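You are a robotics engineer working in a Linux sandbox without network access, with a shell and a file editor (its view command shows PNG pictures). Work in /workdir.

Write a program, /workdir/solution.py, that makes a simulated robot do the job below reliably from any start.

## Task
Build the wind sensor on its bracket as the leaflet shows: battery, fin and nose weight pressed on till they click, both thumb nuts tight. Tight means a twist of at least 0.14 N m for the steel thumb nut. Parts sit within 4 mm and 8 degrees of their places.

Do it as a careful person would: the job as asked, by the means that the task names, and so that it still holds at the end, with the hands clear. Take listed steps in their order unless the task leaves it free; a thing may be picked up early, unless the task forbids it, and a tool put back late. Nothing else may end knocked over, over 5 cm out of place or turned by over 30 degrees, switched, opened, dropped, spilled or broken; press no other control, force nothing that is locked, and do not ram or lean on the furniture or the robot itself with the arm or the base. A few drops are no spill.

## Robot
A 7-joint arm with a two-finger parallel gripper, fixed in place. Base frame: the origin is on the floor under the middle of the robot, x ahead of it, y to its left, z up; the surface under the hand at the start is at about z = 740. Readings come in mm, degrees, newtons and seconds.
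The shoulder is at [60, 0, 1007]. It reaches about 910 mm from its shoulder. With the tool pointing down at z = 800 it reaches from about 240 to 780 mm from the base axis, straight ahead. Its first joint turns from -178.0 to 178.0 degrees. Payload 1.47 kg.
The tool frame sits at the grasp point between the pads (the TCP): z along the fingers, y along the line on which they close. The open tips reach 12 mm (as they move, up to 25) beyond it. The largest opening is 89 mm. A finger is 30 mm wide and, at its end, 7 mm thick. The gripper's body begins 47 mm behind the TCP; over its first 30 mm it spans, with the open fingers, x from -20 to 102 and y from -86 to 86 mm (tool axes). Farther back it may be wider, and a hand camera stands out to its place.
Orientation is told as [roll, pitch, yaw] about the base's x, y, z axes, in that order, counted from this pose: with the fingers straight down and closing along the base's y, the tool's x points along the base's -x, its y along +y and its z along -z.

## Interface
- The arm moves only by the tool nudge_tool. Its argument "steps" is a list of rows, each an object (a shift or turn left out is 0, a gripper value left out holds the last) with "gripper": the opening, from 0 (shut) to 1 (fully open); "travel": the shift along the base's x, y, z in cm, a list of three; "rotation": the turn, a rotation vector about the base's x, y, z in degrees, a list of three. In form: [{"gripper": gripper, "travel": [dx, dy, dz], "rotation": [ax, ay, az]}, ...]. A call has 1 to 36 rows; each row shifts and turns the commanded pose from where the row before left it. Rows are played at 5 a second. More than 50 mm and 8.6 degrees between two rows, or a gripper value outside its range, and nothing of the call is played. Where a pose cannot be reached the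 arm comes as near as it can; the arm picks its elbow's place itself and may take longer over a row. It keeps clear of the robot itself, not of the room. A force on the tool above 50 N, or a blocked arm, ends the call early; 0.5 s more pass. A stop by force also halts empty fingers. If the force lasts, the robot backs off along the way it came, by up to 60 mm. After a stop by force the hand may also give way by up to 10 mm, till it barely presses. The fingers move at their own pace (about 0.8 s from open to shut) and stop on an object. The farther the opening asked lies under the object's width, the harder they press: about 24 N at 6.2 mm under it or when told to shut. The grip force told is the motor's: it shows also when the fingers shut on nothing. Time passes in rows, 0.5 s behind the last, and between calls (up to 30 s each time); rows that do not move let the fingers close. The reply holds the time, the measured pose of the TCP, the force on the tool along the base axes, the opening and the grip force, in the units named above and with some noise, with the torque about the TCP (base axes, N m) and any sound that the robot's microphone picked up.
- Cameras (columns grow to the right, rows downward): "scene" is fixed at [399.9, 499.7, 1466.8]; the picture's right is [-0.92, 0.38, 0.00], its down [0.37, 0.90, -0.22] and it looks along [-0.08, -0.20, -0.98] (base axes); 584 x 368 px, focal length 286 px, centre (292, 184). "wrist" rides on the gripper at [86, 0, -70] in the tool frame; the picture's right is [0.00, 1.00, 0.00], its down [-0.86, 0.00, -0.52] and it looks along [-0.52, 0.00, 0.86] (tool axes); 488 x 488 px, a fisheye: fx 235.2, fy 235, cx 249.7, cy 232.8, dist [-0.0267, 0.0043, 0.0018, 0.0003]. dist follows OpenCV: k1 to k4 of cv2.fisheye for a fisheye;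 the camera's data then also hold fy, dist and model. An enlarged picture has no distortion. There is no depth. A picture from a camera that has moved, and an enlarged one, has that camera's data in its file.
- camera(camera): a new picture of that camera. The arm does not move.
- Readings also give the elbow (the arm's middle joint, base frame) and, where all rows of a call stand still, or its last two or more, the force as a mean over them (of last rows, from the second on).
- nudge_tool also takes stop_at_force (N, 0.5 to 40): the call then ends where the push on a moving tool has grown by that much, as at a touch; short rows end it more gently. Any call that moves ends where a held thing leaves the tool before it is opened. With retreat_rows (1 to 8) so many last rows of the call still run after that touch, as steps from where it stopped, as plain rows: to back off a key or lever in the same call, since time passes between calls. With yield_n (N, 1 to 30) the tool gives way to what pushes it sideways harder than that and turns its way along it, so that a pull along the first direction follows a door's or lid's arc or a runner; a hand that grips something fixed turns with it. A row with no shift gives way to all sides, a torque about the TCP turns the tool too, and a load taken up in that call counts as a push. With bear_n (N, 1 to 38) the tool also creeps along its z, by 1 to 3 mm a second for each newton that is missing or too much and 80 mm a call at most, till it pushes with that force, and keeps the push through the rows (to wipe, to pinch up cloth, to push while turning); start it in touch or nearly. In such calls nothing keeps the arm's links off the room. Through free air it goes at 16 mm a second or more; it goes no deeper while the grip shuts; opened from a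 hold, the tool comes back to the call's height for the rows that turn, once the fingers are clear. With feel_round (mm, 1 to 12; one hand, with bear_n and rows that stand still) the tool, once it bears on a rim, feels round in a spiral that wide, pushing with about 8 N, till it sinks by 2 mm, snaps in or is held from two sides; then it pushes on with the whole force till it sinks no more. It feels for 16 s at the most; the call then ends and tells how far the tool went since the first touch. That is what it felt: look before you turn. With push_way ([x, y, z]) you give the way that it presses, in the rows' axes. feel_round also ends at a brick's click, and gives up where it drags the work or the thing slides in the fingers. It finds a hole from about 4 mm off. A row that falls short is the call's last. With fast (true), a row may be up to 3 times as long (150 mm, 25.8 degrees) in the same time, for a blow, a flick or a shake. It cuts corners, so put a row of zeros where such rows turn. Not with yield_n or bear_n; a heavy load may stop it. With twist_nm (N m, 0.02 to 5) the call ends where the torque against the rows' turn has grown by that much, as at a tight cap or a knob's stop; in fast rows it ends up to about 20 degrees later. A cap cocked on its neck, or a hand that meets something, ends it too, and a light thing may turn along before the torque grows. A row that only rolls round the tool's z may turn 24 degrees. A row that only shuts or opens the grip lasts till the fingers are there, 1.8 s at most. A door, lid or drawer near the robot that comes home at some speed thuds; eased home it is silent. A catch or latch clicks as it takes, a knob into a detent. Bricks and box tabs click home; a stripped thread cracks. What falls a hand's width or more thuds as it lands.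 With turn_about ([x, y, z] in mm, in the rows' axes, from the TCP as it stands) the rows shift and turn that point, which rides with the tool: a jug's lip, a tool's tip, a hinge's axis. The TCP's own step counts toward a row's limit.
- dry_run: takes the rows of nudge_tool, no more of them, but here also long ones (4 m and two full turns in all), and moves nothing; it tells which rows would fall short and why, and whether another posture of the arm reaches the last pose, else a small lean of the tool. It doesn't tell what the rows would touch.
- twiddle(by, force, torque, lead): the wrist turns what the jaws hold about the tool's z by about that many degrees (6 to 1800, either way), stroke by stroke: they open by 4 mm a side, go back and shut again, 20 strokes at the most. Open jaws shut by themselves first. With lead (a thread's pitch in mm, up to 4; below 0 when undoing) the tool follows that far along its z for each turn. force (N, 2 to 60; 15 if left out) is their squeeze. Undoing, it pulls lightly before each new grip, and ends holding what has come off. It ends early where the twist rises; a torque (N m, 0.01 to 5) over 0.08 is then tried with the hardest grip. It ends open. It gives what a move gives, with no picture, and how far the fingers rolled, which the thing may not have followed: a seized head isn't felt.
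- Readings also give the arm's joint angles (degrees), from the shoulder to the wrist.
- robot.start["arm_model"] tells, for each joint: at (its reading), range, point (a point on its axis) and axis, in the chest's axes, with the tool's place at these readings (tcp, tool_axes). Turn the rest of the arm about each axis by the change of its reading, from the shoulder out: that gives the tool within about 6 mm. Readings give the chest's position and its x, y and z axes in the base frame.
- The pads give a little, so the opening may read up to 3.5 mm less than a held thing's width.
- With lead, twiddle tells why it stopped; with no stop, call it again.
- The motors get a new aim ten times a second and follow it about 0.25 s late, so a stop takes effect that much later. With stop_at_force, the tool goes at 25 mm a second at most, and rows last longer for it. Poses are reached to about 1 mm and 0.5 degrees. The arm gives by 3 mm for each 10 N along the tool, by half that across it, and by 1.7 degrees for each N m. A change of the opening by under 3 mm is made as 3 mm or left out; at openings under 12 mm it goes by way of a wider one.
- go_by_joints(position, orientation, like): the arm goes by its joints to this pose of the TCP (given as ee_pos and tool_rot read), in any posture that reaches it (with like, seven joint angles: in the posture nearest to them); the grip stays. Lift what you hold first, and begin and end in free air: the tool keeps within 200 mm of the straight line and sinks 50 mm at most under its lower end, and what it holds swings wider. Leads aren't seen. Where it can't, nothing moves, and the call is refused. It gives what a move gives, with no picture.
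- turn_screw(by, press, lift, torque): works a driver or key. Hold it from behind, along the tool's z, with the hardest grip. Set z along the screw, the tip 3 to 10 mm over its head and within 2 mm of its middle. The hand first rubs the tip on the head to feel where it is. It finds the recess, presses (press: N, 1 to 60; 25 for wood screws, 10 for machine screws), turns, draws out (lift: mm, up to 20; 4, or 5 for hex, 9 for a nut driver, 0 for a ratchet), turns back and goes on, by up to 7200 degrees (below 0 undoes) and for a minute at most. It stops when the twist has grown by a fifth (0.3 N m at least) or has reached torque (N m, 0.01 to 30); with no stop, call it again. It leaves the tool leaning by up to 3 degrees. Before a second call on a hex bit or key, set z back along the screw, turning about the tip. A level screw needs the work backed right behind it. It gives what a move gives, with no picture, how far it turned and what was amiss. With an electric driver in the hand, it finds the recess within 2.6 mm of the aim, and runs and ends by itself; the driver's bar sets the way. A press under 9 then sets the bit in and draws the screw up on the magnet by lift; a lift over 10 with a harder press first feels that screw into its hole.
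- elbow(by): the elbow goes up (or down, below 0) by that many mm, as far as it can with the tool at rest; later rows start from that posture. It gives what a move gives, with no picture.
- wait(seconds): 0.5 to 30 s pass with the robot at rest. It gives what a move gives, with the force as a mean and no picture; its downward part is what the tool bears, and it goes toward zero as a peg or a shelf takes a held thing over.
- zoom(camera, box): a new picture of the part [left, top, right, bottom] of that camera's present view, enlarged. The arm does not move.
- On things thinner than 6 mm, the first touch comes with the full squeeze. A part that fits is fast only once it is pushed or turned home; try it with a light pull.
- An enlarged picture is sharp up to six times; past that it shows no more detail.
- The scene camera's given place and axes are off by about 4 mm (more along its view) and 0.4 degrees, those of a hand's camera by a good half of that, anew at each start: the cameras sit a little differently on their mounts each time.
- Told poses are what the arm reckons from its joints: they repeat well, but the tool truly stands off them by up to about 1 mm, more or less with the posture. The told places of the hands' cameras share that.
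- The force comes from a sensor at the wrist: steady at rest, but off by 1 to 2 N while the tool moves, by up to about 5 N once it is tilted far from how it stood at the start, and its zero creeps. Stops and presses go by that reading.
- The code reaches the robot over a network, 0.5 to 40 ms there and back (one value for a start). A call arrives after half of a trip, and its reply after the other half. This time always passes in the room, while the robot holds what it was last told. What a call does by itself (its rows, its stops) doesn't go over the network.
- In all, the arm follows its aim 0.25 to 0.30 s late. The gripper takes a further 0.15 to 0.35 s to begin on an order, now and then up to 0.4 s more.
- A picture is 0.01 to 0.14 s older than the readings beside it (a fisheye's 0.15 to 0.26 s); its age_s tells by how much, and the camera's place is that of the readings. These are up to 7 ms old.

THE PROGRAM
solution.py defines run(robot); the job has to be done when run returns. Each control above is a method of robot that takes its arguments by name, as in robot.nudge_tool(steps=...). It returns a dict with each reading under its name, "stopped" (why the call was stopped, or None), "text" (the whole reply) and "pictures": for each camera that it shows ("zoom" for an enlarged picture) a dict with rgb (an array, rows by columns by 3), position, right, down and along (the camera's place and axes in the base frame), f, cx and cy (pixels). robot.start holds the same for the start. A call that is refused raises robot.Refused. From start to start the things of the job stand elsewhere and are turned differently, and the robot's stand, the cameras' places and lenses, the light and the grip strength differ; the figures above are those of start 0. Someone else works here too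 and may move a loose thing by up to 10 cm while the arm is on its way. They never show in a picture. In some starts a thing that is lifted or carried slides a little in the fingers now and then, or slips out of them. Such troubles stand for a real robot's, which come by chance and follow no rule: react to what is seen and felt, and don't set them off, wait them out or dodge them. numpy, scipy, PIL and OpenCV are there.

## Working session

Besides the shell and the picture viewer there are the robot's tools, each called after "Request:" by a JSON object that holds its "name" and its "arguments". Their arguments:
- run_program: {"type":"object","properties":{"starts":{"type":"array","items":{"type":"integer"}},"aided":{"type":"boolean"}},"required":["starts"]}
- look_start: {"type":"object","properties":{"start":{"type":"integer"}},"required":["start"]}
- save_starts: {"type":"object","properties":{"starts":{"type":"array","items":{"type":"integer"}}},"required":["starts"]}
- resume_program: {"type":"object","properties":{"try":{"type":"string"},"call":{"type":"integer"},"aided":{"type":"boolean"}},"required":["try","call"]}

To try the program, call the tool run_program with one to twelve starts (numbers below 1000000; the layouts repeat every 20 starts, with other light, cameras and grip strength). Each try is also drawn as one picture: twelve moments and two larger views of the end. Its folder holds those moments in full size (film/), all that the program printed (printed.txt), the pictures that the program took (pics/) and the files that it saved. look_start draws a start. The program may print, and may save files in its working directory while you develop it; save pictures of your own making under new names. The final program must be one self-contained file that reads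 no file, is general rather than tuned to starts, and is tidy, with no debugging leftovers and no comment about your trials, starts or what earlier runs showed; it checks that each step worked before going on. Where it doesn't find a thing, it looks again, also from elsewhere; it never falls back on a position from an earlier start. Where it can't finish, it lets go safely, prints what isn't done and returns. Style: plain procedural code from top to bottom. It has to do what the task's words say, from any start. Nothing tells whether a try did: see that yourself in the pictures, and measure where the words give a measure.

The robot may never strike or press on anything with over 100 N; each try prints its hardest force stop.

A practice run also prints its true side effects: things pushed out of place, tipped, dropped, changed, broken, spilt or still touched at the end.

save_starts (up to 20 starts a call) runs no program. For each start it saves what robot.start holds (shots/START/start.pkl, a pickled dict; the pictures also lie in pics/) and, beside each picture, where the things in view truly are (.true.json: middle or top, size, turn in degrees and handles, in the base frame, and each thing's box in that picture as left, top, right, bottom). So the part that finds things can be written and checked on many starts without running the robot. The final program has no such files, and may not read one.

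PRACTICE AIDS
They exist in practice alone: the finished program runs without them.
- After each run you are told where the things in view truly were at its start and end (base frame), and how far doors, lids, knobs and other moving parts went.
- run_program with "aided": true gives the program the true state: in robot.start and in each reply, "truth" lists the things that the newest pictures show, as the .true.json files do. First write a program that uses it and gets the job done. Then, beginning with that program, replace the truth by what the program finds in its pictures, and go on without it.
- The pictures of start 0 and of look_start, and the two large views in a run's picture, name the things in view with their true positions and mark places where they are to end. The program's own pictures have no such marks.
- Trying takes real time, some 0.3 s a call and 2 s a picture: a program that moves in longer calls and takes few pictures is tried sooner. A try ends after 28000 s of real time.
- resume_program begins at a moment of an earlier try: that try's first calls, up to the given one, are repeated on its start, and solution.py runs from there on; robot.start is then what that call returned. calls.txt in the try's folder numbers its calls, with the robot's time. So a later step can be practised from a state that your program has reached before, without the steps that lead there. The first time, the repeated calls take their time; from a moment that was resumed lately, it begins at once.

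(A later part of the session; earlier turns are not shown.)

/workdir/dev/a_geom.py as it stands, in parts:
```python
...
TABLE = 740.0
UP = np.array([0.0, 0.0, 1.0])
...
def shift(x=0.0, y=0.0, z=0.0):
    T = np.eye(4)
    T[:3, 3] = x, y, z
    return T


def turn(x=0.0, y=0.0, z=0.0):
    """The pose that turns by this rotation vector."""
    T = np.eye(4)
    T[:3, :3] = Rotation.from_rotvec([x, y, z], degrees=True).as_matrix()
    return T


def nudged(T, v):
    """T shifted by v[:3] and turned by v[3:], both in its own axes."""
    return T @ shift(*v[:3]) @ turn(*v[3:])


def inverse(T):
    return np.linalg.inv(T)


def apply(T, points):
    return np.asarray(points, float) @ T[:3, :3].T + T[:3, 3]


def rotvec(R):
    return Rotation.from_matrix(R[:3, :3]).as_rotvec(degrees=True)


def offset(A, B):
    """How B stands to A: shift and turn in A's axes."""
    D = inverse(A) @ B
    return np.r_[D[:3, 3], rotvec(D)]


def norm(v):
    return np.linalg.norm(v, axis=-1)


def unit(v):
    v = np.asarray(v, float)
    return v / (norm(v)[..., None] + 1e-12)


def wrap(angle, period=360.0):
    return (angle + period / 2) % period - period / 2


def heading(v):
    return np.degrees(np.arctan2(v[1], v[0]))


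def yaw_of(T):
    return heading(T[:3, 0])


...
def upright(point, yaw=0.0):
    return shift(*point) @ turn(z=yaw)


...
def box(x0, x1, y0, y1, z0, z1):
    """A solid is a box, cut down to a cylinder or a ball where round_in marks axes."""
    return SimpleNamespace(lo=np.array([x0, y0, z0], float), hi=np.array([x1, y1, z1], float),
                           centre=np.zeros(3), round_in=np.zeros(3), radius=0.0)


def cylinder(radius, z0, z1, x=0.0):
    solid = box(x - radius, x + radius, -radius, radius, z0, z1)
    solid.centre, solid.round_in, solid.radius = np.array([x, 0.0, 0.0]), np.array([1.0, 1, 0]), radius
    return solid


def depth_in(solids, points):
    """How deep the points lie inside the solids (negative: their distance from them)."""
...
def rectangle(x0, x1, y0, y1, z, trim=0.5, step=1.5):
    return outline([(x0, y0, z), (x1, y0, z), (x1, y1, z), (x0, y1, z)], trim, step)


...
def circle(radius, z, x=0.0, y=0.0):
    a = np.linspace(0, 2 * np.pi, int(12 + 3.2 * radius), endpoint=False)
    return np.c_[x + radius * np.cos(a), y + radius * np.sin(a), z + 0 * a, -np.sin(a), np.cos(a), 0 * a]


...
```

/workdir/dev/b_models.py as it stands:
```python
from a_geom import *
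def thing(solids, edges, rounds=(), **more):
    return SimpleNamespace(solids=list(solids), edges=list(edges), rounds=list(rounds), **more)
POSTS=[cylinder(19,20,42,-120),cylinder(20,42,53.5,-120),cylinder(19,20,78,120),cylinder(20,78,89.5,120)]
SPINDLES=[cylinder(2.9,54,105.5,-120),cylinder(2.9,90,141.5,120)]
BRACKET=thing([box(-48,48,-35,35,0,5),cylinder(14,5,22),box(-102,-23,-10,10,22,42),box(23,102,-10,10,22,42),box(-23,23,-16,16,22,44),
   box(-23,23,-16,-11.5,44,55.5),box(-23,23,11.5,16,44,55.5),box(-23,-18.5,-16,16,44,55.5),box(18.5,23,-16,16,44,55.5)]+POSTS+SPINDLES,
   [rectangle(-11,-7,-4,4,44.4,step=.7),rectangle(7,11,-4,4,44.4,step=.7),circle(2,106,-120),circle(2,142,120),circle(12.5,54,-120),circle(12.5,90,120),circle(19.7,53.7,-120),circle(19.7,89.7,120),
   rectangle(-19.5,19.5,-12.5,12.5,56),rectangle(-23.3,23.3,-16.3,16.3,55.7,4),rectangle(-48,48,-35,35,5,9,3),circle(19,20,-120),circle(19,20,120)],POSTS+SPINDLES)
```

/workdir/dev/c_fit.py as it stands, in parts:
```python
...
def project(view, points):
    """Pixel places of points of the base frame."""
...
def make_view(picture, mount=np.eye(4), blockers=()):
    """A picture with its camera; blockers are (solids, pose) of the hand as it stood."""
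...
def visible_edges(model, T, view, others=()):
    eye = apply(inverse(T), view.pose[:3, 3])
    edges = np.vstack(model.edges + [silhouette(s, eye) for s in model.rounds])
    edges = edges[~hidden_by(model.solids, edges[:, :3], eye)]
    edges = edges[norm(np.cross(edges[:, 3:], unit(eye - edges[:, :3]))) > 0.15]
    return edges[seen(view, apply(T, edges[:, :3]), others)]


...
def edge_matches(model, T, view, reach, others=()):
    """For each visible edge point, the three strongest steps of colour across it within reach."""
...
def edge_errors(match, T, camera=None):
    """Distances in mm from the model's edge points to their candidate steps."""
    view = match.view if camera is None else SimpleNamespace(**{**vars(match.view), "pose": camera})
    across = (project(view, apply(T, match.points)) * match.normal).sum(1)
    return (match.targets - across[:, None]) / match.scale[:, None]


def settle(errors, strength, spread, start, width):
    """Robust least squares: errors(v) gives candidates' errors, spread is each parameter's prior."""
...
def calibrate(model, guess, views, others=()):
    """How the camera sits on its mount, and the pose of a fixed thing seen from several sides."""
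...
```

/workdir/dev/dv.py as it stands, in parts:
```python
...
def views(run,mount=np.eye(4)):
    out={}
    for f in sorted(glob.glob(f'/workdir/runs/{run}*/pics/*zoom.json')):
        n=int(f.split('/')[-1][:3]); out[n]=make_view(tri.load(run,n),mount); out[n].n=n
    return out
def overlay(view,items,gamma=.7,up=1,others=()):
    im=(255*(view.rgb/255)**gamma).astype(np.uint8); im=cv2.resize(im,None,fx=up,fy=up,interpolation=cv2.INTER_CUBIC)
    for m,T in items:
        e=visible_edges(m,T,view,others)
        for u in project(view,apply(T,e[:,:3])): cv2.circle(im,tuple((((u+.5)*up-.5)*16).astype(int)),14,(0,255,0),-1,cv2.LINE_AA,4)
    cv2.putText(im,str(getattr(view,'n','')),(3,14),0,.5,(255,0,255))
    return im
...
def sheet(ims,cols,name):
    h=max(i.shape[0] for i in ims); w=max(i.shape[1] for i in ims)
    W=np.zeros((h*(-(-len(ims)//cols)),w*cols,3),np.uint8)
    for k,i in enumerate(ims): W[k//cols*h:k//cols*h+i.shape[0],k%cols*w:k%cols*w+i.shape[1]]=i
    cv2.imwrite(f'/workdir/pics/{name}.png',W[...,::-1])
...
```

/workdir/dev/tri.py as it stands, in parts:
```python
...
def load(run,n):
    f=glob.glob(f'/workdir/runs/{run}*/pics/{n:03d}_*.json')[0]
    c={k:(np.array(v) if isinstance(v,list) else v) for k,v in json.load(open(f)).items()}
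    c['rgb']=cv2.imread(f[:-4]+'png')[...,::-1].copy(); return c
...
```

```bash
cd /workdir/dev; cat >> dv.py <<'E'
def bundle(model,T,groups,spread,free_xy=True,widths=(1.,.6,.4,.3),names=None):
    "joint per-group pose and per-edge shift/grow"
    items=model.edges+model.rounds; ne=len(items); G=len(groups)
    v=np.zeros(6*G+6*ne); sp=np.r_[np.tile(spread,G),np.zeros(6*ne)]
    info=[]
    for k,e in enumerate(items):
        rnd=k>=len(model.edges)
        c=e.centre if rnd else (e[:,:3].max(0)+e[:,:3].min(0))/2; ext=e.round_in*e.radius if rnd else abs(e[:,:3]-c).max(0)
        circ=rnd or (abs(ext[0]-ext[1])<.1*ext[0] and norm(e[:,:2]-c[:2]).std()<.05*ext[0])
        info.append((c,ext,circ,rnd))
        s=sp[6*G+6*k:6*G+6*k+6]
        s[:2]=.5*free_xy; s[2]=0 if rnd else .7; s[3:]=(ext>.1)*.7
        if circ: s[4:]=0
    def de(k,p,u):
        c,ext,circ,rnd=info[k]; g=u[3:]*1 if not circ else np.ones(3)*u[3]
        return p+u[:3]+(p-c)/np.maximum(ext,1e-3)*g*(ext>.1)
    for w in widths:
        M=[]
        for g,vs in enumerate(groups):
            Tg=nudged(T,v[6*g:6*g+6])
            for view in vs:
                eye=apply(inverse(Tg),view.pose[:3,3]); ed=[];ids=[];raw=[]
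                for k,e in enumerate(items):
                    e=visible_edges(thing(model.solids,[] if info[k][3] else [e],[e] if info[k][3] else []),Tg,view)
                    raw.append(e[:,:3].copy()); e[:,:3]=de(k,e[:,:3],v[6*G+6*k:][:6]); ed.append(e); ids.append(np.full(len(e),k))
                ed=np.vstack(ed)
                if len(ed)<4: continue
                import c_fit; old=c_fit.visible_edges; c_fit.visible_edges=lambda *a:ed
                m=edge_matches(model,Tg,view,1.5*w); c_fit.visible_edges=old
                m.raw=np.vstack(raw); m.ids=np.concatenate(ids); m.g=g; M.append(m)
        C=np.array([i[0] for i in info]); E=np.array([i[1] for i in info]); circ=np.array([i[2] for i in info])
        def errors(u):
            U=u[6*G:].reshape(-1,6); Gr=np.where(circ[:,None],U[:,3:4],U[:,3:])*(E>.1)/np.maximum(E,1e-3); Ts=[nudged(T,u[6*g:6*g+6]) for g in range(G)]; o=[]
            for m in M:
                m.points=m.raw+U[m.ids,:3]+(m.raw-C[m.ids])*Gr[m.ids]; o.append(edge_errors(m,Ts[m.g]))
            return np.vstack(o)
        st=np.vstack([m.strength for m in M]); v=settle(errors,st,sp,v,w)
    er=errors(v); ids=np.concatenate([m.ids for m in M]); sup=((abs(er)<.25)*(st>.1)).max(1)
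    for g in range(G): print('group',groups[g][0].n,v[6*g:6*g+6])
    for k in range(ne):
        c,ext,circ,rnd=info[k]; u=v[6*G+6*k:][:6]
        if rnd: print(k,'round',items[k].lo[2],items[k].hi[2],'c',c+u[:3],'r %.2f'%(items[k].radius+u[3]),end=' ')
        elif circ: print(k,'circle c',c+u[:3],'r %.2f'%(norm(items[k][:,:2]-c[:2]).mean()+u[3]),'d',u[[0,1,2,3]],end=' ')
        else: print(k,'edge lo',c+u[:3]-ext-u[3:],'hi',c+u[:3]+ext+u[3:],'d',u,end=' ')
        print('n',(ids==k).sum(),'sup %.2f'%(sup[ids==k].mean() if (ids==k).any() else 0))
    return [nudged(T,v[6*g:6*g+6]) for g in range(G)]
E
sed -i 's/^POSTS=.*/POSTS=[cylinder(20,21,53.2,-120),cylinder(20,21,89.2,120)]/; s/circle(19.7,53.7,-120),circle(19.7,89.7,120)/circle(20,53,-120),circle(20,89,120)/; s/circle(19,20,-120),circle(19,20,120)/circle(20,21,-120),circle(20,21,120)/' b_models.py
cat > t1.py <<'E'
from dv import *
V=views('006'); vs=[v for n,v in V.items() if n<75]
mount,B=calibrate(BRACKET,upright((530,347.3,740),-44.6),vs)
print(offset(np.eye(4),mount),B[:3,3],yaw_of(B))
pickle.dump((mount,B),open('cal0.pkl','wb'))
gr=[vs[i:i+4] for i in range(0,44,4)]
Ts=bundle(BRACKET,B,gr,[.5,.5,.5,.1,.1,.1],False)
sheet([overlay(g[k],[(BRACKET,T)]) for g,T in list(zip(gr,Ts))[1::5] for k in range(4)],4,'m1')
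E
python3 t1.py
```

```text
[ 1.51 -0.16  0.51  0.1  -0.22 -0.06] [530.51 347.7  740.  ] -44.82994889122044
group 3 [ 0.02 -0.18  0.24 -0.06  0.09  0.09]
group 10 [-0.5   0.01  0.1   0.04  0.05  0.09]
group 16 [-0.32  0.    0.25  0.06  0.09  0.12]
group 23 [-0.24  0.42  0.33  0.02  0.03  0.06]
group 29 [-0.2   0.5   0.29  0.04 -0.06  0.11]
group 36 [ 0.15  0.3  -0.24 -0.06 -0.08  0.13]
group 42 [ 0.33  0.09 -0.05 -0.09 -0.06  0.11]
group 49 [ 1.27  0.02  0.34  0.02 -0.08  0.17]
group 56 [ 1.13 -0.07  0.51  0.07 -0.04 -0.02]
group 64 [0.19 0.23 1.18 0.09 0.01 0.01]
group 70 [ 0.45 -0.3   1.44  0.16  0.11 -0.04]
0 edge lo [-11.2   -4.22  43.06] hi [-6.8   4.22 43.06] d [ 0.    0.   -1.34  0.2   0.22  0.  ] n 616 sup 0.86
1 edge lo [ 6.8  -4.27 43.18] hi [11.2   4.27 43.18] d [ 0.    0.   -1.22  0.2   0.27  0.  ] n 532 sup 0.86
2 circle c [-120.     -0.    106.78] r 1.98 d [ 0.    0.    0.78 -0.02] n 396 sup 0.78
3 circle c [120.    -0.   140.89] r 2.00 d [ 0.    0.   -1.11  0.  ] n 414 sup 0.78
4 circle c [-120.      0.     54.86] r 12.09 d [ 0.    0.    0.86 -0.41] n 1068 sup 0.29
5 circle c [120.     0.    91.11] r 12.45 d [ 0.    0.    1.11 -0.05] n 1088 sup 0.67
6 circle c [-120.      0.     55.35] r 19.97 d [ 0.    0.    2.35 -0.03] n 1610 sup 0.80
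7 circle c [120.     0.    89.39] r 19.93 d [ 0.    0.    0.39 -0.07] n 1634 sup 0.84
8 edge lo [-19.5  -12.5   54.97] hi [19.5  12.5  54.97] d [ 0.    0.   -1.03  0.   -0.    0.  ] n 1849 sup 0.68
9 edge lo [-23.36 -16.39  55.41] hi [23.36 16.39 55.41] d [ 0.    0.   -0.29  0.06  0.09  0.  ] n 1869 sup 0.63
10 edge lo [-47.88 -34.69   6.34] hi [47.88 34.69  6.34] d [ 0.    0.    1.34 -0.12 -0.31  0.  ] n 1304 sup 0.81
11 circle c [-120.      0.     22.76] r 19.26 d [ 0.    0.    1.76 -0.74] n 580 sup 0.23
12 circle c [120.     0.    25.99] r 19.55 d [ 0.    0.    4.99 -0.45] n 598 sup 0.64
13 round 21.0 53.2 c [-120.    0.    0.] r 19.81 n 642 sup 0.60
14 round 21.0 89.2 c [120.   0.   0.] r 19.78 n 1612 sup 0.67
15 round 54.0 105.5 c [-120.    0.    0.] r 2.85 n 1280 sup 0.69
16 round 90.0 141.5 c [120.   0.   0.] r 2.80 n 1342 sup 0.72
```

View /workdir/pics/m1.png

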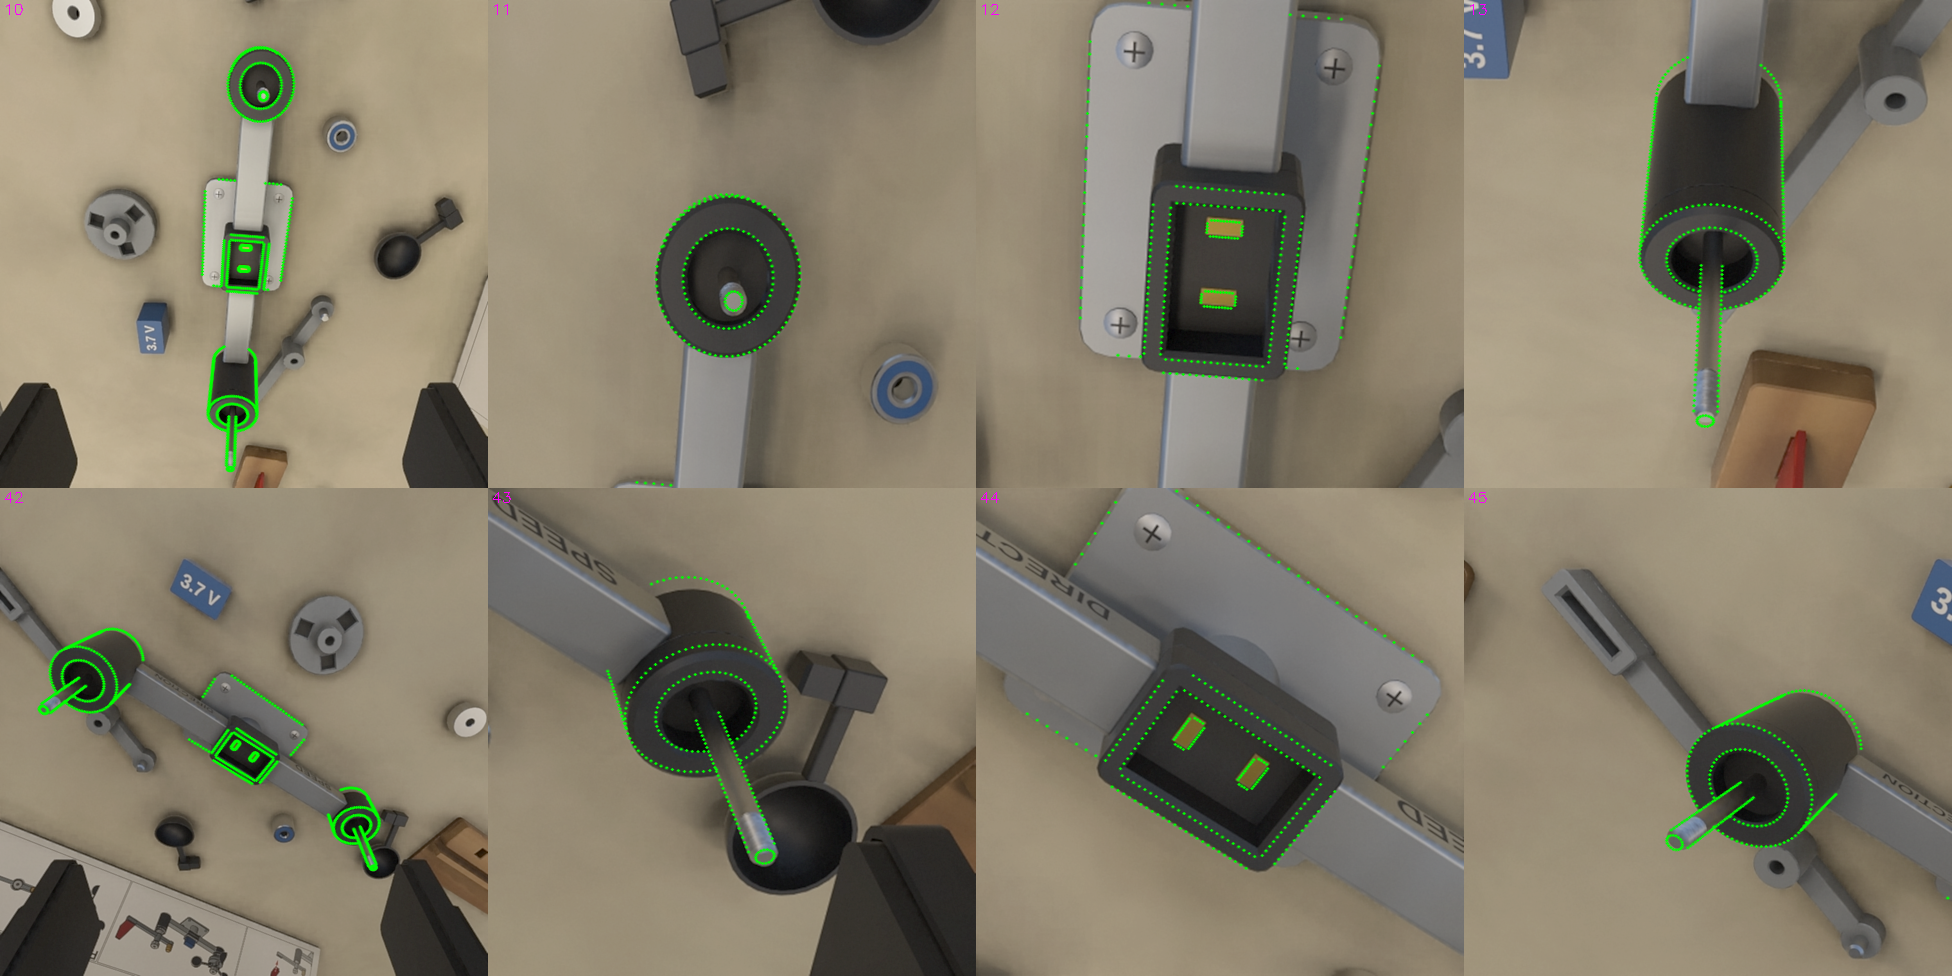

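```bash
cd /workdir/dev
cat > b_models.py <<'E'
from a_geom import *
# ---------------------------------------------------------------- the things

def skin(solids, step):
    """Points all over the surfaces of the solids."""
    points = []
    for s in solids:
        axes = [np.linspace(a, b, int(np.ceil((b - a) / step)) + 1) for a, b in zip(s.lo, s.hi)]
        grid = np.stack(np.meshgrid(*axes), -1).reshape(-1, 3)
        grid = grid[((grid == s.lo) | (grid == s.hi)).any(1)]
        if s.radius:
            out = (grid - s.centre) * s.round_in
            grid = grid - out * (1 - s.radius / (norm(out) + 1e-9)).clip(min=0)[:, None]
        points.append(grid)
    return np.vstack(points)


def thing(solids, edges, rounds=(), step=3.5, **more):
    """A model: its solids, its sharp edges, and the round solids whose silhouettes show."""
    return SimpleNamespace(solids=list(solids), edges=list(edges), rounds=list(rounds),
                           skin=skin(solids, step), **more)


def frame_of(x, y, hole_x, hole_y, z0, z1, at=0.0):
    """Four walls round a rectangular hole."""
    return [box(at - x, at + x, -y, -hole_y, z0, z1), box(at - x, at + x, hole_y, y, z0, z1),
            box(at - x, at - hole_x, -y, y, z0, z1), box(at + hole_x, at + x, -y, y, z0, z1)]


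POSTS = [cylinder(19.9, 26, 56, -120), cylinder(19.9, 26, 90, 120),
         cylinder(2.85, 57, 106.5, -120), cylinder(2.85, 91, 140.5, 120)]
BRACKET = thing(
    [box(-48, 48, -35, 35, 0, 6), cylinder(14, 6, 26), box(-102, 102, -10, 10, 26, 43), box(-23, 23, -16, 16, 26, 43)]
    + frame_of(23.4, 16.4, 18.5, 11.5, 43, 55.5) + POSTS,
    [rectangle(-11.2, -6.8, -4.2, 4.2, 43.1, step=0.7), rectangle(6.8, 11.2, -4.2, 4.2, 43.1, step=0.7),
     circle(2, 106.8, -120), circle(2, 140.8, 120), circle(12.45, 57, -120), circle(12.45, 91, 120),
     circle(19.95, 55.4, -120), circle(19.95, 89.4, 120), rectangle(-19.5, 19.5, -12.5, 12.5, 55),
     rectangle(-23.4, 23.4, -16.4, 16.4, 55.4, 4), rectangle(-47.9, 47.9, -34.8, 34.8, 6.3, 9, 3),
     circle(19.6, 26, -120), circle(19.6, 26, 120)], POSTS)

LEAFLET = thing([box(-210, 210, -96, 96, 0, 10)] + [box(-210, 210, -100 + 19.3 * k, 96, 0, 26.5 * (k + 1)) for k in range(10)], [], step=20)


def tip_of(opening):
    """How far the fingertips reach beyond the TCP: they swing on links."""
    return np.sqrt(55.0 ** 2 - (opening / 2 - 9) ** 2) - 29.6


def hand_solids(opening):
    tip, half = tip_of(opening), opening / 2
    solids = [box(-27, 27, -52, 52, -100, -47), box(-37, 37, -52, 52, -190, -100), box(70, 108, -17, 17, -100, -64),
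              box(30, 80, -7, 7, -125, -85), box(-56, -30, -19, 19, -122, -81)]
    for x, y0, y1, z0, z1 in ((15, half, half + 6.5, tip - 40, tip), (8.5, half + 6, half + 13.5, tip - 42, tip - 9),
                              (15, half + 2, half + 19, tip - 53, tip - 39), (15, half / 2, half + 30, -60, tip - 52),
                              (8, half, 53 + 0.39 * opening, -90, -34 - 0.2 * opening)):
        solids += [box(-x, x, y0, y1, z0, z1), box(-x, x, -y1, -y0, z0, z1)]
    return solids
E
cat > d_arm.py <<'E'
from c_fit import *
# ---------------------------------------------------------------- the arm

FULL_OPENING = 88.8
POINTING_DOWN = turn(y=180)
CAMERA = shift(85.7, 0, -70) @ turn(y=-31.1) @ turn(z=90)

arm = SimpleNamespace(robot=None, pose=None, joints=None, opening=FULL_OPENING, reply=None, mount=np.eye(4),
                      held=None, in_hand=None)
world = {}


class Trouble(Exception):
    """A step went wrong in a way that another try may put right."""


def note(reply):
    arm.reply, arm.joints, arm.opening = reply, np.array(reply["joint angles"], float), reply["width"]
    arm.pose = shift(*reply["ee_pos"])
    arm.pose[:3, :3] = Rotation.from_euler("xyz", reply["tool_rot"], degrees=True).as_matrix() @ POINTING_DOWN[:3, :3]
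    return reply


def learn_arm(robot):
    arm.robot = robot
    note(robot.start)
    model, chest = robot.start["arm_model"], shift(*robot.start["chest position"])
    chest[:3, :3] = np.array(robot.start["chest axes"]).T
    arm.zero, arm.limits = np.array(model["at"]), np.array(model["range"]).T
    arm.points, arm.axes = apply(chest, model["point"]), unit(np.array(model["axis"]) @ chest[:3, :3].T)
    arm.start = arm.pose.copy()
    arm.shoulder = arm.points[0]
    arm.lens = make_view(robot.start["pictures"]["wrist"])


def forward(joints):
    """The tool's pose, and a point and the axis of each joint."""
    turns = Rotation.from_rotvec(arm.axes * (joints - arm.zero)[:, None], degrees=True).as_matrix()
    R, t, points, axes = np.eye(3), np.zeros(3), np.zeros((7, 3)), np.zeros((7, 3))
    for i in range(7):
        points[i], axes[i] = R @ arm.points[i] + t, R @ arm.axes[i]
        R = R @ turns[i]
        t = points[i] - R @ arm.points[i]
    T = shift(*t)
    T[:3, :3] = R
    return T @ arm.start, points, axes


def solve_joints(T, joints):
    """Joint angles near these, with the elbow upright, that give the pose; None where out of reach."""
    joints = joints.copy()
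    for _ in range(40):
        at, points, axes = forward(joints)
        error = np.r_[(T[:3, 3] - at[:3, 3]) / 300, np.radians(rotvec(T[:3, :3] @ at[:3, :3].T))]
        if norm(error) < 2e-3:
            bent = norm(points[5] - points[1]) < 646
            return joints if bent and (joints > arm.limits[0] + 3).all() and (joints < arm.limits[1] - 3).all() else None
        J = np.c_[np.cross(axes, at[:3, 3] - points) / 300, axes].T * [1, 1, 0.15, 1, 1, 1, 1]
        step = J.T @ np.linalg.solve(J @ J.T + (1e-4 + 0.02 * error @ error) * np.eye(6), error)
        joints += np.degrees(step / max(1, 2.5 * abs(step).max())) * [1, 1, 0.15, 1, 1, 1, 1]
        joints[3] = min(joints[3], 154)
    return None


def azimuth(point):
    return heading(np.asarray(point) - arm.shoulder)


def reach_of(point):
    return norm((np.asarray(point) - arm.shoulder)[:2])


def tool_pose(point, yaw, lean=0.0, toward=0.0):
    """The tool at a point with its camera on the side away from yaw, its tip leaning toward a heading."""
    axis = np.array([np.sin(np.radians(toward)), -np.cos(np.radians(toward)), 0])
    return shift(*point) @ turn(*axis * lean) @ turn(z=yaw) @ POINTING_DOWN


def polar(T):
    """A tool pose as seen from the shoulder: azimuth, reach, height, lean out and aside, and roll."""
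    local = turn(z=-azimuth(T[:3, 3])) @ T
    axis = np.cross(-UP, local[:3, 2])
    lean = unit(axis) * np.degrees(np.arccos(np.clip(-local[2, 2], -1, 1)))
    roll = wrap(yaw_of(turn(*-lean) @ local))
    return np.array([azimuth(T[:3, 3]), reach_of(T[:3, 3]), T[2, 3], lean[0], lean[1], roll])


def from_polar(p):
    return (shift(*arm.shoulder[:2]) @ turn(z=p[0]) @ shift(p[1], 0, p[2]) @ turn(p[3], p[4]) @ turn(z=p[5])
            @ POINTING_DOWN @ turn(z=180))


def posture_for(T):
    """Joint angles for a pose, reached by leaning from the upright tool; None where out of reach."""
    p = polar(T)
    joints = np.array([p[0], 10.0, 0, 75, 0, 65, 0])
    joints = solve_joints(from_polar(p * [1, 0, 1, 0.5, 0.5, 0] + [0, min(p[1], 620), 0, 0, 0, 0]), joints)
    if joints is not None:
        joints = solve_joints(from_polar(p * [1, 1, 1, 1, 1, 0]), joints)
    if joints is not None:
        joints[6] = wrap(joints[6] - p[5])
        return joints if abs(joints[6]) < 171 else None


def obstacles(ignore=()):
    points = [apply(item.pose, item.model.skin) for name, item in world.items() if name not in ignore and name != arm.held]
    return np.vstack(points + [np.zeros((1, 3))])


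def clearance(T, opening, points, joints=None, load=True):
    """The least distance from the hand, what it holds and the wrist to the table and the points."""
    solids = hand_solids(opening)
    local = apply(inverse(T), points)
    near = local[(abs(local - [25, 0, -80]) < [115, 115, 135]).all(1)]
    low = min(np.minimum(s.lo * T[2, :3], s.hi * T[2, :3]).sum() for s in solids) + T[2, 3]
    gaps = [30.0, -depth_in(solids, near).max(initial=-30), 3 * (low - TABLE)]
    if arm.held and load:
        model = world[arm.held].model
        local = apply(inverse(arm.in_hand), local)
        gaps.append(-depth_in(model.solids, local[norm(local) < norm(model.skin).max() + 30]).max(initial=-30))
    if joints is not None:
        _, at, _ = forward(joints)
        flange = apply(T, [0, 0, -200])
        for centre in (flange, (flange + at[5]) / 2, at[5], 0.75 * at[5] + 0.25 * at[3], 0.5 * at[5] + 0.5 * at[3]):
            gaps.append(min(norm(points - centre).min(), centre[2] - TABLE) - 58)
    return min(gaps)


def rows_through(poses, opening=None):
    rows, last = [], arm.pose
    for T in poses:
        rows.append({"travel": ((T[:3, 3] - last[:3, 3]) / 10).tolist(),
                     "rotation": rotvec(T[:3, :3] @ last[:3, :3].T).tolist()})
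        if opening is not None:
            rows[-1]["gripper"] = float(np.clip(opening / FULL_OPENING, 0, 1))
        last = T
    return rows


def between(A, B, step=25.0, swing=6.0):
    """Poses along the straight way from A to B."""
    v = offset(A, B)
    n = int(np.ceil(max(norm(v[:3]) / step, norm(v[3:]) / swing, 1e-3)))
    return [nudged(A, v * k / n) for k in range(1, n + 1)]


def play(poses, opening=None, **options):
    rows = rows_through(poses, opening)
    for first in range(0, len(rows), 36):
        reply = note(arm.robot.nudge_tool(steps=rows[first:first + 36], **options))
        if reply["stopped"]:
            break
    return reply


def home_in(T, within=0.25):
    """Takes out what is left between the tool's measured pose and T."""
    for _ in range(3):
        v = offset(arm.pose, T)
        if norm(v[:3]) < within and norm(v[3:]) < within:
            break
        play(between(arm.pose, T) + [T])


def swing_between(a, b):
    """Poses along a way that swings round the shoulder, between two polar poses."""
    length = norm(np.r_[np.radians(b[0] - a[0]) * max(a[1], b[1]), b[1:3] - a[1:3]])
    d = b - a
    angle = abs(d[0] + d[5]) + norm(d[3:5]) + 0.02 * abs(d[0]) * max(norm(a[3:5]), norm(b[3:5]))
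    n = int(np.ceil(max(length / 42, angle / 8, 1e-3)))
    return [from_polar(a + d * k / n) for k in range(1, n + 1)]


def way_is_free(poses, points, opening, room):
    """The arm can follow the poses, and keeps clear on the way; the ends may be tighter."""
    joints = arm.joints
    ends = [min(room, clearance(T, opening, points) - 1) for T in (arm.pose, poses[-1])]
    for last, T in zip([arm.pose] + poses, poses):
        before, joints = joints, solve_joints(T, joints)
        if joints is None or abs(joints - before).max() > 35:
            return False
    for last, T in zip([arm.pose] + poses, poses):
        for between_pose in between(last, T, 15, 4):
            out = [norm(between_pose[:3, 3] - end[:3, 3]) for end in (arm.pose, poses[-1])]
            wanted = min(room, ends[0] + 0.1 * max(0, out[0] - 30), ends[1] + 0.1 * max(0, out[1] - 30))
            if clearance(between_pose, opening, points) < wanted:
                return False
    return True


def plan_way(T, ignore=(), room=14.0):
    """Poses from here to T: straight if that is free, else over the top of things."""
    points, a, goal = obstacles(ignore), polar(arm.pose), polar(T)
    goal[0] = a[0] + wrap(goal[0] - a[0])
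    posture = posture_for(T)
    rolled = 0.0 if posture is None else arm.joints[6] - posture[6]
    rolls = sorted(goal[5] + np.array([-360.0, 0, 360]), key=lambda roll: abs(roll - a[5] - rolled))[:2]
    for roll, (height, limit) in itertools.product(rolls, ((0, 0), (900, 999), (950, 999), (1000, 999), (960, 620),
                                                           (1020, 560), (1060, 460))):
        b = np.r_[goal[:5], roll]
        stops = [a, b]
        if height:
            over = [np.r_[p[0], min(p[1], limit), max(p[2], height), p[3:] * [limit > 600, limit > 600, 1]] for p in stops]
            lifted = [p + [0, 0, np.clip(height - p[2], 0, 60), 0, 0, 0] for p in stops]
            stops = [a, lifted[0], over[0], over[1], lifted[1], b]
        poses = [P for p, q in zip(stops, stops[1:]) if abs(p - q).max() > 0.01 for P in swing_between(p, q)] or [T]
        if way_is_free(poses, points, arm.opening, room):
            return poses
    return None


def travel(T, ignore=(), exact=False):
    """Goes to T through free air and comes to rest there."""
    for _ in range(3):
        poses = plan_way(T, ignore)
        if poses is None:
            raise Trouble("no free way for the hand")
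        reply = play(poses + [T])
        if reply["stopped"]:
            raise Trouble(f"stopped on the way ({reply['stopped']})")
        v = offset(arm.pose, T)
        if norm(v[:3]) < 5 and norm(v[3:]) < 2:
            return home_in(T) if exact else None
        print("DBG short", v.round(1), arm.joints, reply["text"][-200:])
    raise Trouble("the arm falls short")


# ---------------------------------------------------------------- looking

def hand_blockers():
    blockers = [(hand_solids(arm.opening)[5:], arm.pose)]
    return blockers


def snap(points, margin=8.0):
    """An enlarged picture from the hand camera that takes in these points."""
    arm.lens.pose = arm.pose @ CAMERA
    points = np.atleast_2d(points)
    pixels = project(arm.lens, points)
    half = np.ptp(pixels, axis=0).max() / 2 + margin * arm.lens.f / norm(points - arm.lens.pose[:3, 3]).min()
    half = np.clip(half, 28, 150)
    middle = np.clip((pixels.min(0) + pixels.max(0)) / 2, half + 10, 478 - half)
    reply = arm.robot.zoom(camera="wrist", box=[int(round(v)) for v in np.r_[middle - half, middle + half]])
    view = make_view(reply["pictures"]["zoom"], arm.mount, hand_blockers())
    view.tool = arm.pose
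    keep_view(view, reply)  # DBG
    return view


def looking_at(point, yaw, distance, lean=0.0, toward=0.0, slant=22.0):
    """The tool pose that has the point at this distance from the camera, slant degrees off the tool's z."""
    T = tool_pose(point, yaw, lean, toward)
    sight = np.array([-np.sin(np.radians(slant)), 0, np.cos(np.radians(slant))])
    return T @ shift(*-(CAMERA[:3, 3] + distance * sight))
E
cat > dbg.py <<'E'
import pickle, time, os
VIEWS=[]
def keep_view(view,reply):
    p=dict(reply["pictures"]["zoom"]); p.pop('rgb'); VIEWS.append(dict(pic=p,tool=arm.pose.copy(),opening=arm.opening,joints=arm.joints.copy(),mount=arm.mount.copy(),held=arm.held,in_hand=arm.in_hand,truth=reply.get('truth'),world={k:v.pose.copy() for k,v in world.items()}))
    view.n=len(VIEWS)-1
    pickle.dump(VIEWS,open('views.pkl','wb'))
np.set_printoptions(suppress=True,precision=2,linewidth=170)
E
cat > build.sh <<'E'
#!/bin/bash
cd /workdir/dev
for f in $(ls [a-m]_*.py) dbg.py "$@"; do grep -v '^from [a-m]_[a-z]* import \*' $f; echo; echo; done > ../solution.py
python3 -m py_compile ../solution.py
E
chmod +x build.sh
cat > t3.py <<'E'
from d_arm import *
import pickle,time
np.set_printoptions(suppress=True,precision=2,linewidth=170)
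R=SimpleNamespace(start=pickle.load(open('../shots/0/start.pkl','rb'))); learn_arm(R)
print(arm.pose@CAMERA, arm.lens.told, polar(arm.pose), offset(from_polar(polar(arm.pose)),arm.pose))
t=time.time()
for p,y,l,tw in (((500,300,800),-140,0,0),((780,0,800),180,0,0),((880,0,790),180,28,0),((600,0,830),0,75,0),((600,0,830),180,75,0),((600,0,830),140,70,30),((300,0,790),90,0,0),((600,0,790),10,45,90)):
    print(p,posture_for(tool_pose(p,y,l,tw)))
print(time.time()-t)
world['bracket']=SimpleNamespace(model=BRACKET,pose=upright((530,347,740),-45)); world['leaflet']=SimpleNamespace(model=LEAFLET,pose=upright((709,602,740),-40))
print(len(obstacles()))
t=time.time(); w=plan_way(tool_pose((540,229,800),139)); print(len(w),time.time()-t)
E
python3 t3.py
```

```text
[[  -0.      0.86    0.52  165.1 ]
 [   1.      0.      0.    375.3 ]
 [  -0.      0.52   -0.86 1155.3 ]
 [   0.      0.      0.      1.  ]] [[  -0.      0.86    0.52  165.7 ]
 [   1.      0.      0.    375.8 ]
 [  -0.      0.52   -0.86 1155.9 ]
 [   0.      0.      0.      1.  ]] [  63.05  421.02 1085.3    -0.     -0.    116.95] [ 0.  0. -0. -0.  0.  0.]
(500, 300, 800) [ 34.28  24.8   -0.   113.47  -0.02  41.71  -5.67]
(780, 0, 800) [-0.   69.49 -0.   35.49 -0.01 75.    0.03]
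(880, 0, 790) [-0.   71.39 -0.   44.28 -0.02 36.31  0.04]
(600, 0, 830) None
(600, 0, 830) [  0.    46.55  -0.   140.77   0.02 -82.33   0.03]
(600, 0, 830) [-13.62  19.89   0.45 136.55 127.4   53.93 -90.35]
(300, 0, 790) None
(600, 0, 790) [-15.95  37.48   0.41 100.92  47.84  66.12 124.46]
0.016820430755615234
13289
28 0.07523274421691895
```

```bash
cd /workdir/dev; sed -i 's/joints\[3\] = min(joints\[3\], 154)/joints[3] = max(joints[3], 26)/' d_arm.py; python3 t3.py | tail -9; cat > e1.py <<'E'
def run(robot):
    learn_arm(robot); t0=time.time()
    world['bracket']=SimpleNamespace(model=BRACKET,pose=upright((530.5,347.7,740),-44.8)); world['leaflet']=SimpleNamespace(model=LEAFLET,pose=upright((709,602,740),-40))
    world['fin']=SimpleNamespace(model=thing([box(-40,40,-25,25,0,90)],[]),pose=upright((772,163,740),-53))
    T=robot.start['truth']
    def g(n,k=0): return [t for t in T if t['name']==n][k]
    def see(name,P,h,yaw,d,lean=0,slant=22):
        try: travel(looking_at(P,yaw,d,lean,yaw,slant))
        except Trouble as e: print('skip',name,yaw,lean,e); return False
        snap(P,h); VIEWS[-1]['name']=name; print(name,yaw,lean,len(VIEWS)-1,arm.joints,posture_for(arm.pose)); return True
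    for n,k,h,d in [('wind cup',0,48,210),('cup stand',0,105,250),('bearing',1,20,190),('steel thumb nut',1,22,190),('rotor hub',0,36,230),('sensor battery',0,30,230),('vane arm',0,100,290),('tail fin',0,60,240),('nose weight',0,20,250)]:
        t=g(n,k); P=np.array(t['centre']); az=azimuth(P)
        for y,lean,sl in ((30,0,22),(25,35,28),(90,0,22),(95,30,28),(150,0,22),(180,25,28),(210,0,22),(270,0,22),(275,30,28),(330,0,22),(335,35,28)):
            if see(n,P,h,az+y,d+(40 if lean else 0),lean,sl) and h>=100:
                a=np.radians(t['yaw']); u=np.array([np.cos(a),np.sin(a),0])
                for s in (-55,55): snap(P+u*s,50); VIEWS[-1]['name']=n
    for w in (88.8,60,40,22,6):
        play([arm.pose]*3,w); note(robot.wait(seconds=.5))
        snap(apply(arm.pose,[[0,w/2,10],[0,-w/2,10]]),30); VIEWS[-1]['name']='hand'
    pickle.dump(VIEWS,open('views.pkl','wb'))
    print('T',time.time()-t0)
E
./build.sh e1.py
```

```text
(880, 0, 790) [-0.   71.39 -0.   44.28 -0.02 36.31  0.04]
(600, 0, 830) None
(600, 0, 830) [  0.    46.55  -0.   140.77   0.02 -82.33   0.03]
(600, 0, 830) [-13.62  19.89   0.45 136.55 127.4   53.93 -90.35]
(300, 0, 790) [ -0.01 -24.47   0.   174.67  -0.03  29.77  90.04]
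(600, 0, 790) [-15.95  37.48   0.41 100.92  47.84  66.12 124.46]
0.012798309326171875
13289
28 0.07310199737548828
```

Request:
{"name": "run_program", "arguments": {"starts": [0], "aided": true}}

```text
start 0: the program ran to its end; ended at 294 s after 211 calls; force stops 0; side effects: none; picture: runs/007_start0/film.png
truly, at the start (base frame, mm): bearing middle [510.0, 454.0, 751.0], turned 117.0 degrees; bearing middle [226.0, 513.0, 751.0], turned 125.0 degrees; rotor hub middle [455.0, 277.0, 754.0], turned -60.0 degrees; wind cup middle [151.0, 577.0, 748.0], turned 162.0 degrees; wind cup middle [407.0, 495.0, 748.0], turned 66.0 degrees; wind cup middle [621.0, 453.0, 748.0], turned -95.0 degrees; vane arm middle [658.0, 277.0, 754.0], turned -69.0 degrees; tail fin middle [776.0, 158.0, 787.0], turned -53.0 degrees; nose weight middle [857.0, 192.0, 751.0], turned 146.0 degrees; sensor battery middle [540.0, 229.0, 756.0], turned 139.0 degrees; steel thumb nut middle [287.0, 284.0, 748.0], turned -112.0 degrees; steel thumb nut middle [340.0, 366.0, 748.0], turned 37.0 degrees; cup stand middle [289.0, 571.0, 752.0], turned -45.0 degrees
truly, at the end (base frame, mm): bearing middle [510.0, 454.0, 751.0], turned 117.0 degrees; bearing middle [226.0, 513.0, 751.0], turned 125.0 degrees; rotor hub middle [455.0, 277.0, 754.0], turned -60.0 degrees; wind cup middle [151.0, 577.0, 748.0], turned 162.0 degrees; wind cup middle [407.0, 495.0, 748.0], turned 66.0 degrees; wind cup middle [621.0, 453.0, 748.0], turned -95.0 degrees; vane arm middle [658.0, 277.0, 754.0], turned -69.0 degrees; tail fin middle [776.0, 158.0, 787.0], turned -53.0 degrees; nose weight middle [857.0, 192.0, 751.0], turned 146.0 degrees; sensor battery middle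 [540.0, 229.0, 756.0], turned 139.0 degrees; steel thumb nut middle [287.0, 284.0, 748.0], turned -112.0 degrees; steel thumb nut middle [340.0, 366.0, 748.0], turned 37.0 degrees; fin stand middle [772.0, 163.0, 748.0], turned -53.0 degrees; leaflet middle [709.0, 602.0, 873.0], turned -40.0 degrees
7.9   46.8   24.6   86.4   20. ] [23.92 48.58 -0.   47.79 -0.14 83.79 29.06]
skip vane arm 204.85407705276748 25 no free way for the hand
vane arm 234.85407705276748 0 93 [-140.1  -51.6  147.7   47.8   24.9   85.8  -38.3] [ 25.78  48.03  -0.    48.94   0.03  82.93 -29.  ]
vane arm 294.8540770527675 0 96 [-135.3  -44.7  147.7   60.    22.5   80.7  -98.3] [ 26.84  40.99   0.    60.84   0.09  78.15 -88.15]
vane arm 299.8540770527675 30 99 [-114.   -61.4  138.1   45.2    6.2   87.6  -79.6] [ 49.87  56.09  -0.22  44.65 -28.17  90.39 -67.37]
vane arm 354.8540770527675 0 102 [-136.2  -38.6  151.8   68.7   17.6   77.  -158.2] [  25.89   35.8    -0.     69.13   -0.03   75.4  -149.17]
vane arm 359.8540770527675 35 105 [-94.6   0.3 131.5 138.3 -59.8  23.9 -90.7] [ 36.83  -0.21   0.04 138.38 -59.54  23.72 -90.81]
skip tail fin 42.4440507006904 0 no free way for the hand
tail fin 37.4440507006904 35 108 [-132.4  -24.7  131.   113.7   69.9   38.2   94.8] [  3.72  16.77   0.68 116.2   48.64  24.66 105.74]
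skip tail fin 102.4440507006904 0 no free way for the hand
skip tail fin 107.4440507006904 30 no free way for the hand
skip tail fin 162.4440507006904 0 no free way for the hand
skip tail fin 192.4440507006904 25 no free way for the hand
skip tail fin 222.4440507006904 0 no free way for the hand
skip tail fin 282.4440507006904 0 no free way for the hand
skip tail fin 287.4440507006904 30 no free way for the hand
skip tail fin 342.4440507006904 0 no free way for the hand
tail fin 347.4440507006904 35 109 [-126.4  -19.4  144.9  118.7  -29.2   18.1 -118.6] [  21.06   16.49   -0.68  116.56  -49.41   24.38 -105.07]
skip nose weight 43.54466452245774 0 no free way for the hand
nose weight 38.54466452245774 35 110 [-142.1  -40.5  138.1   95.1   73.9   42.7   98. ] [  5.27  32.47   0.84  98.19  44.24  25.61 110.82]
skip nose weight 103.54466452245774 0 no free way for the hand
skip nose weight 108.54466452245774 30 no free way for the hand
skip nose weight 163.54466452245774 0 no free way for the hand
skip nose weight 193.54466452245774 25 no free way for the hand
skip nose weight 223.54466452245774 0 no free way for the hand
skip nose weight 283.54466452245777 0 no free way for the hand
skip nose weight 288.54466452245777 30 no free way for the hand
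skip nose weight 343.54466452245777 0 no free way for the hand
nose weight 348.54466452245777 35 111 [-136.7  -34.9  154.4  100.6  -18.1   19.4 -127.3] [  21.83   32.52   -0.85   98.17  -44.53   25.58 -110.49]
T 294.74876403808594
```

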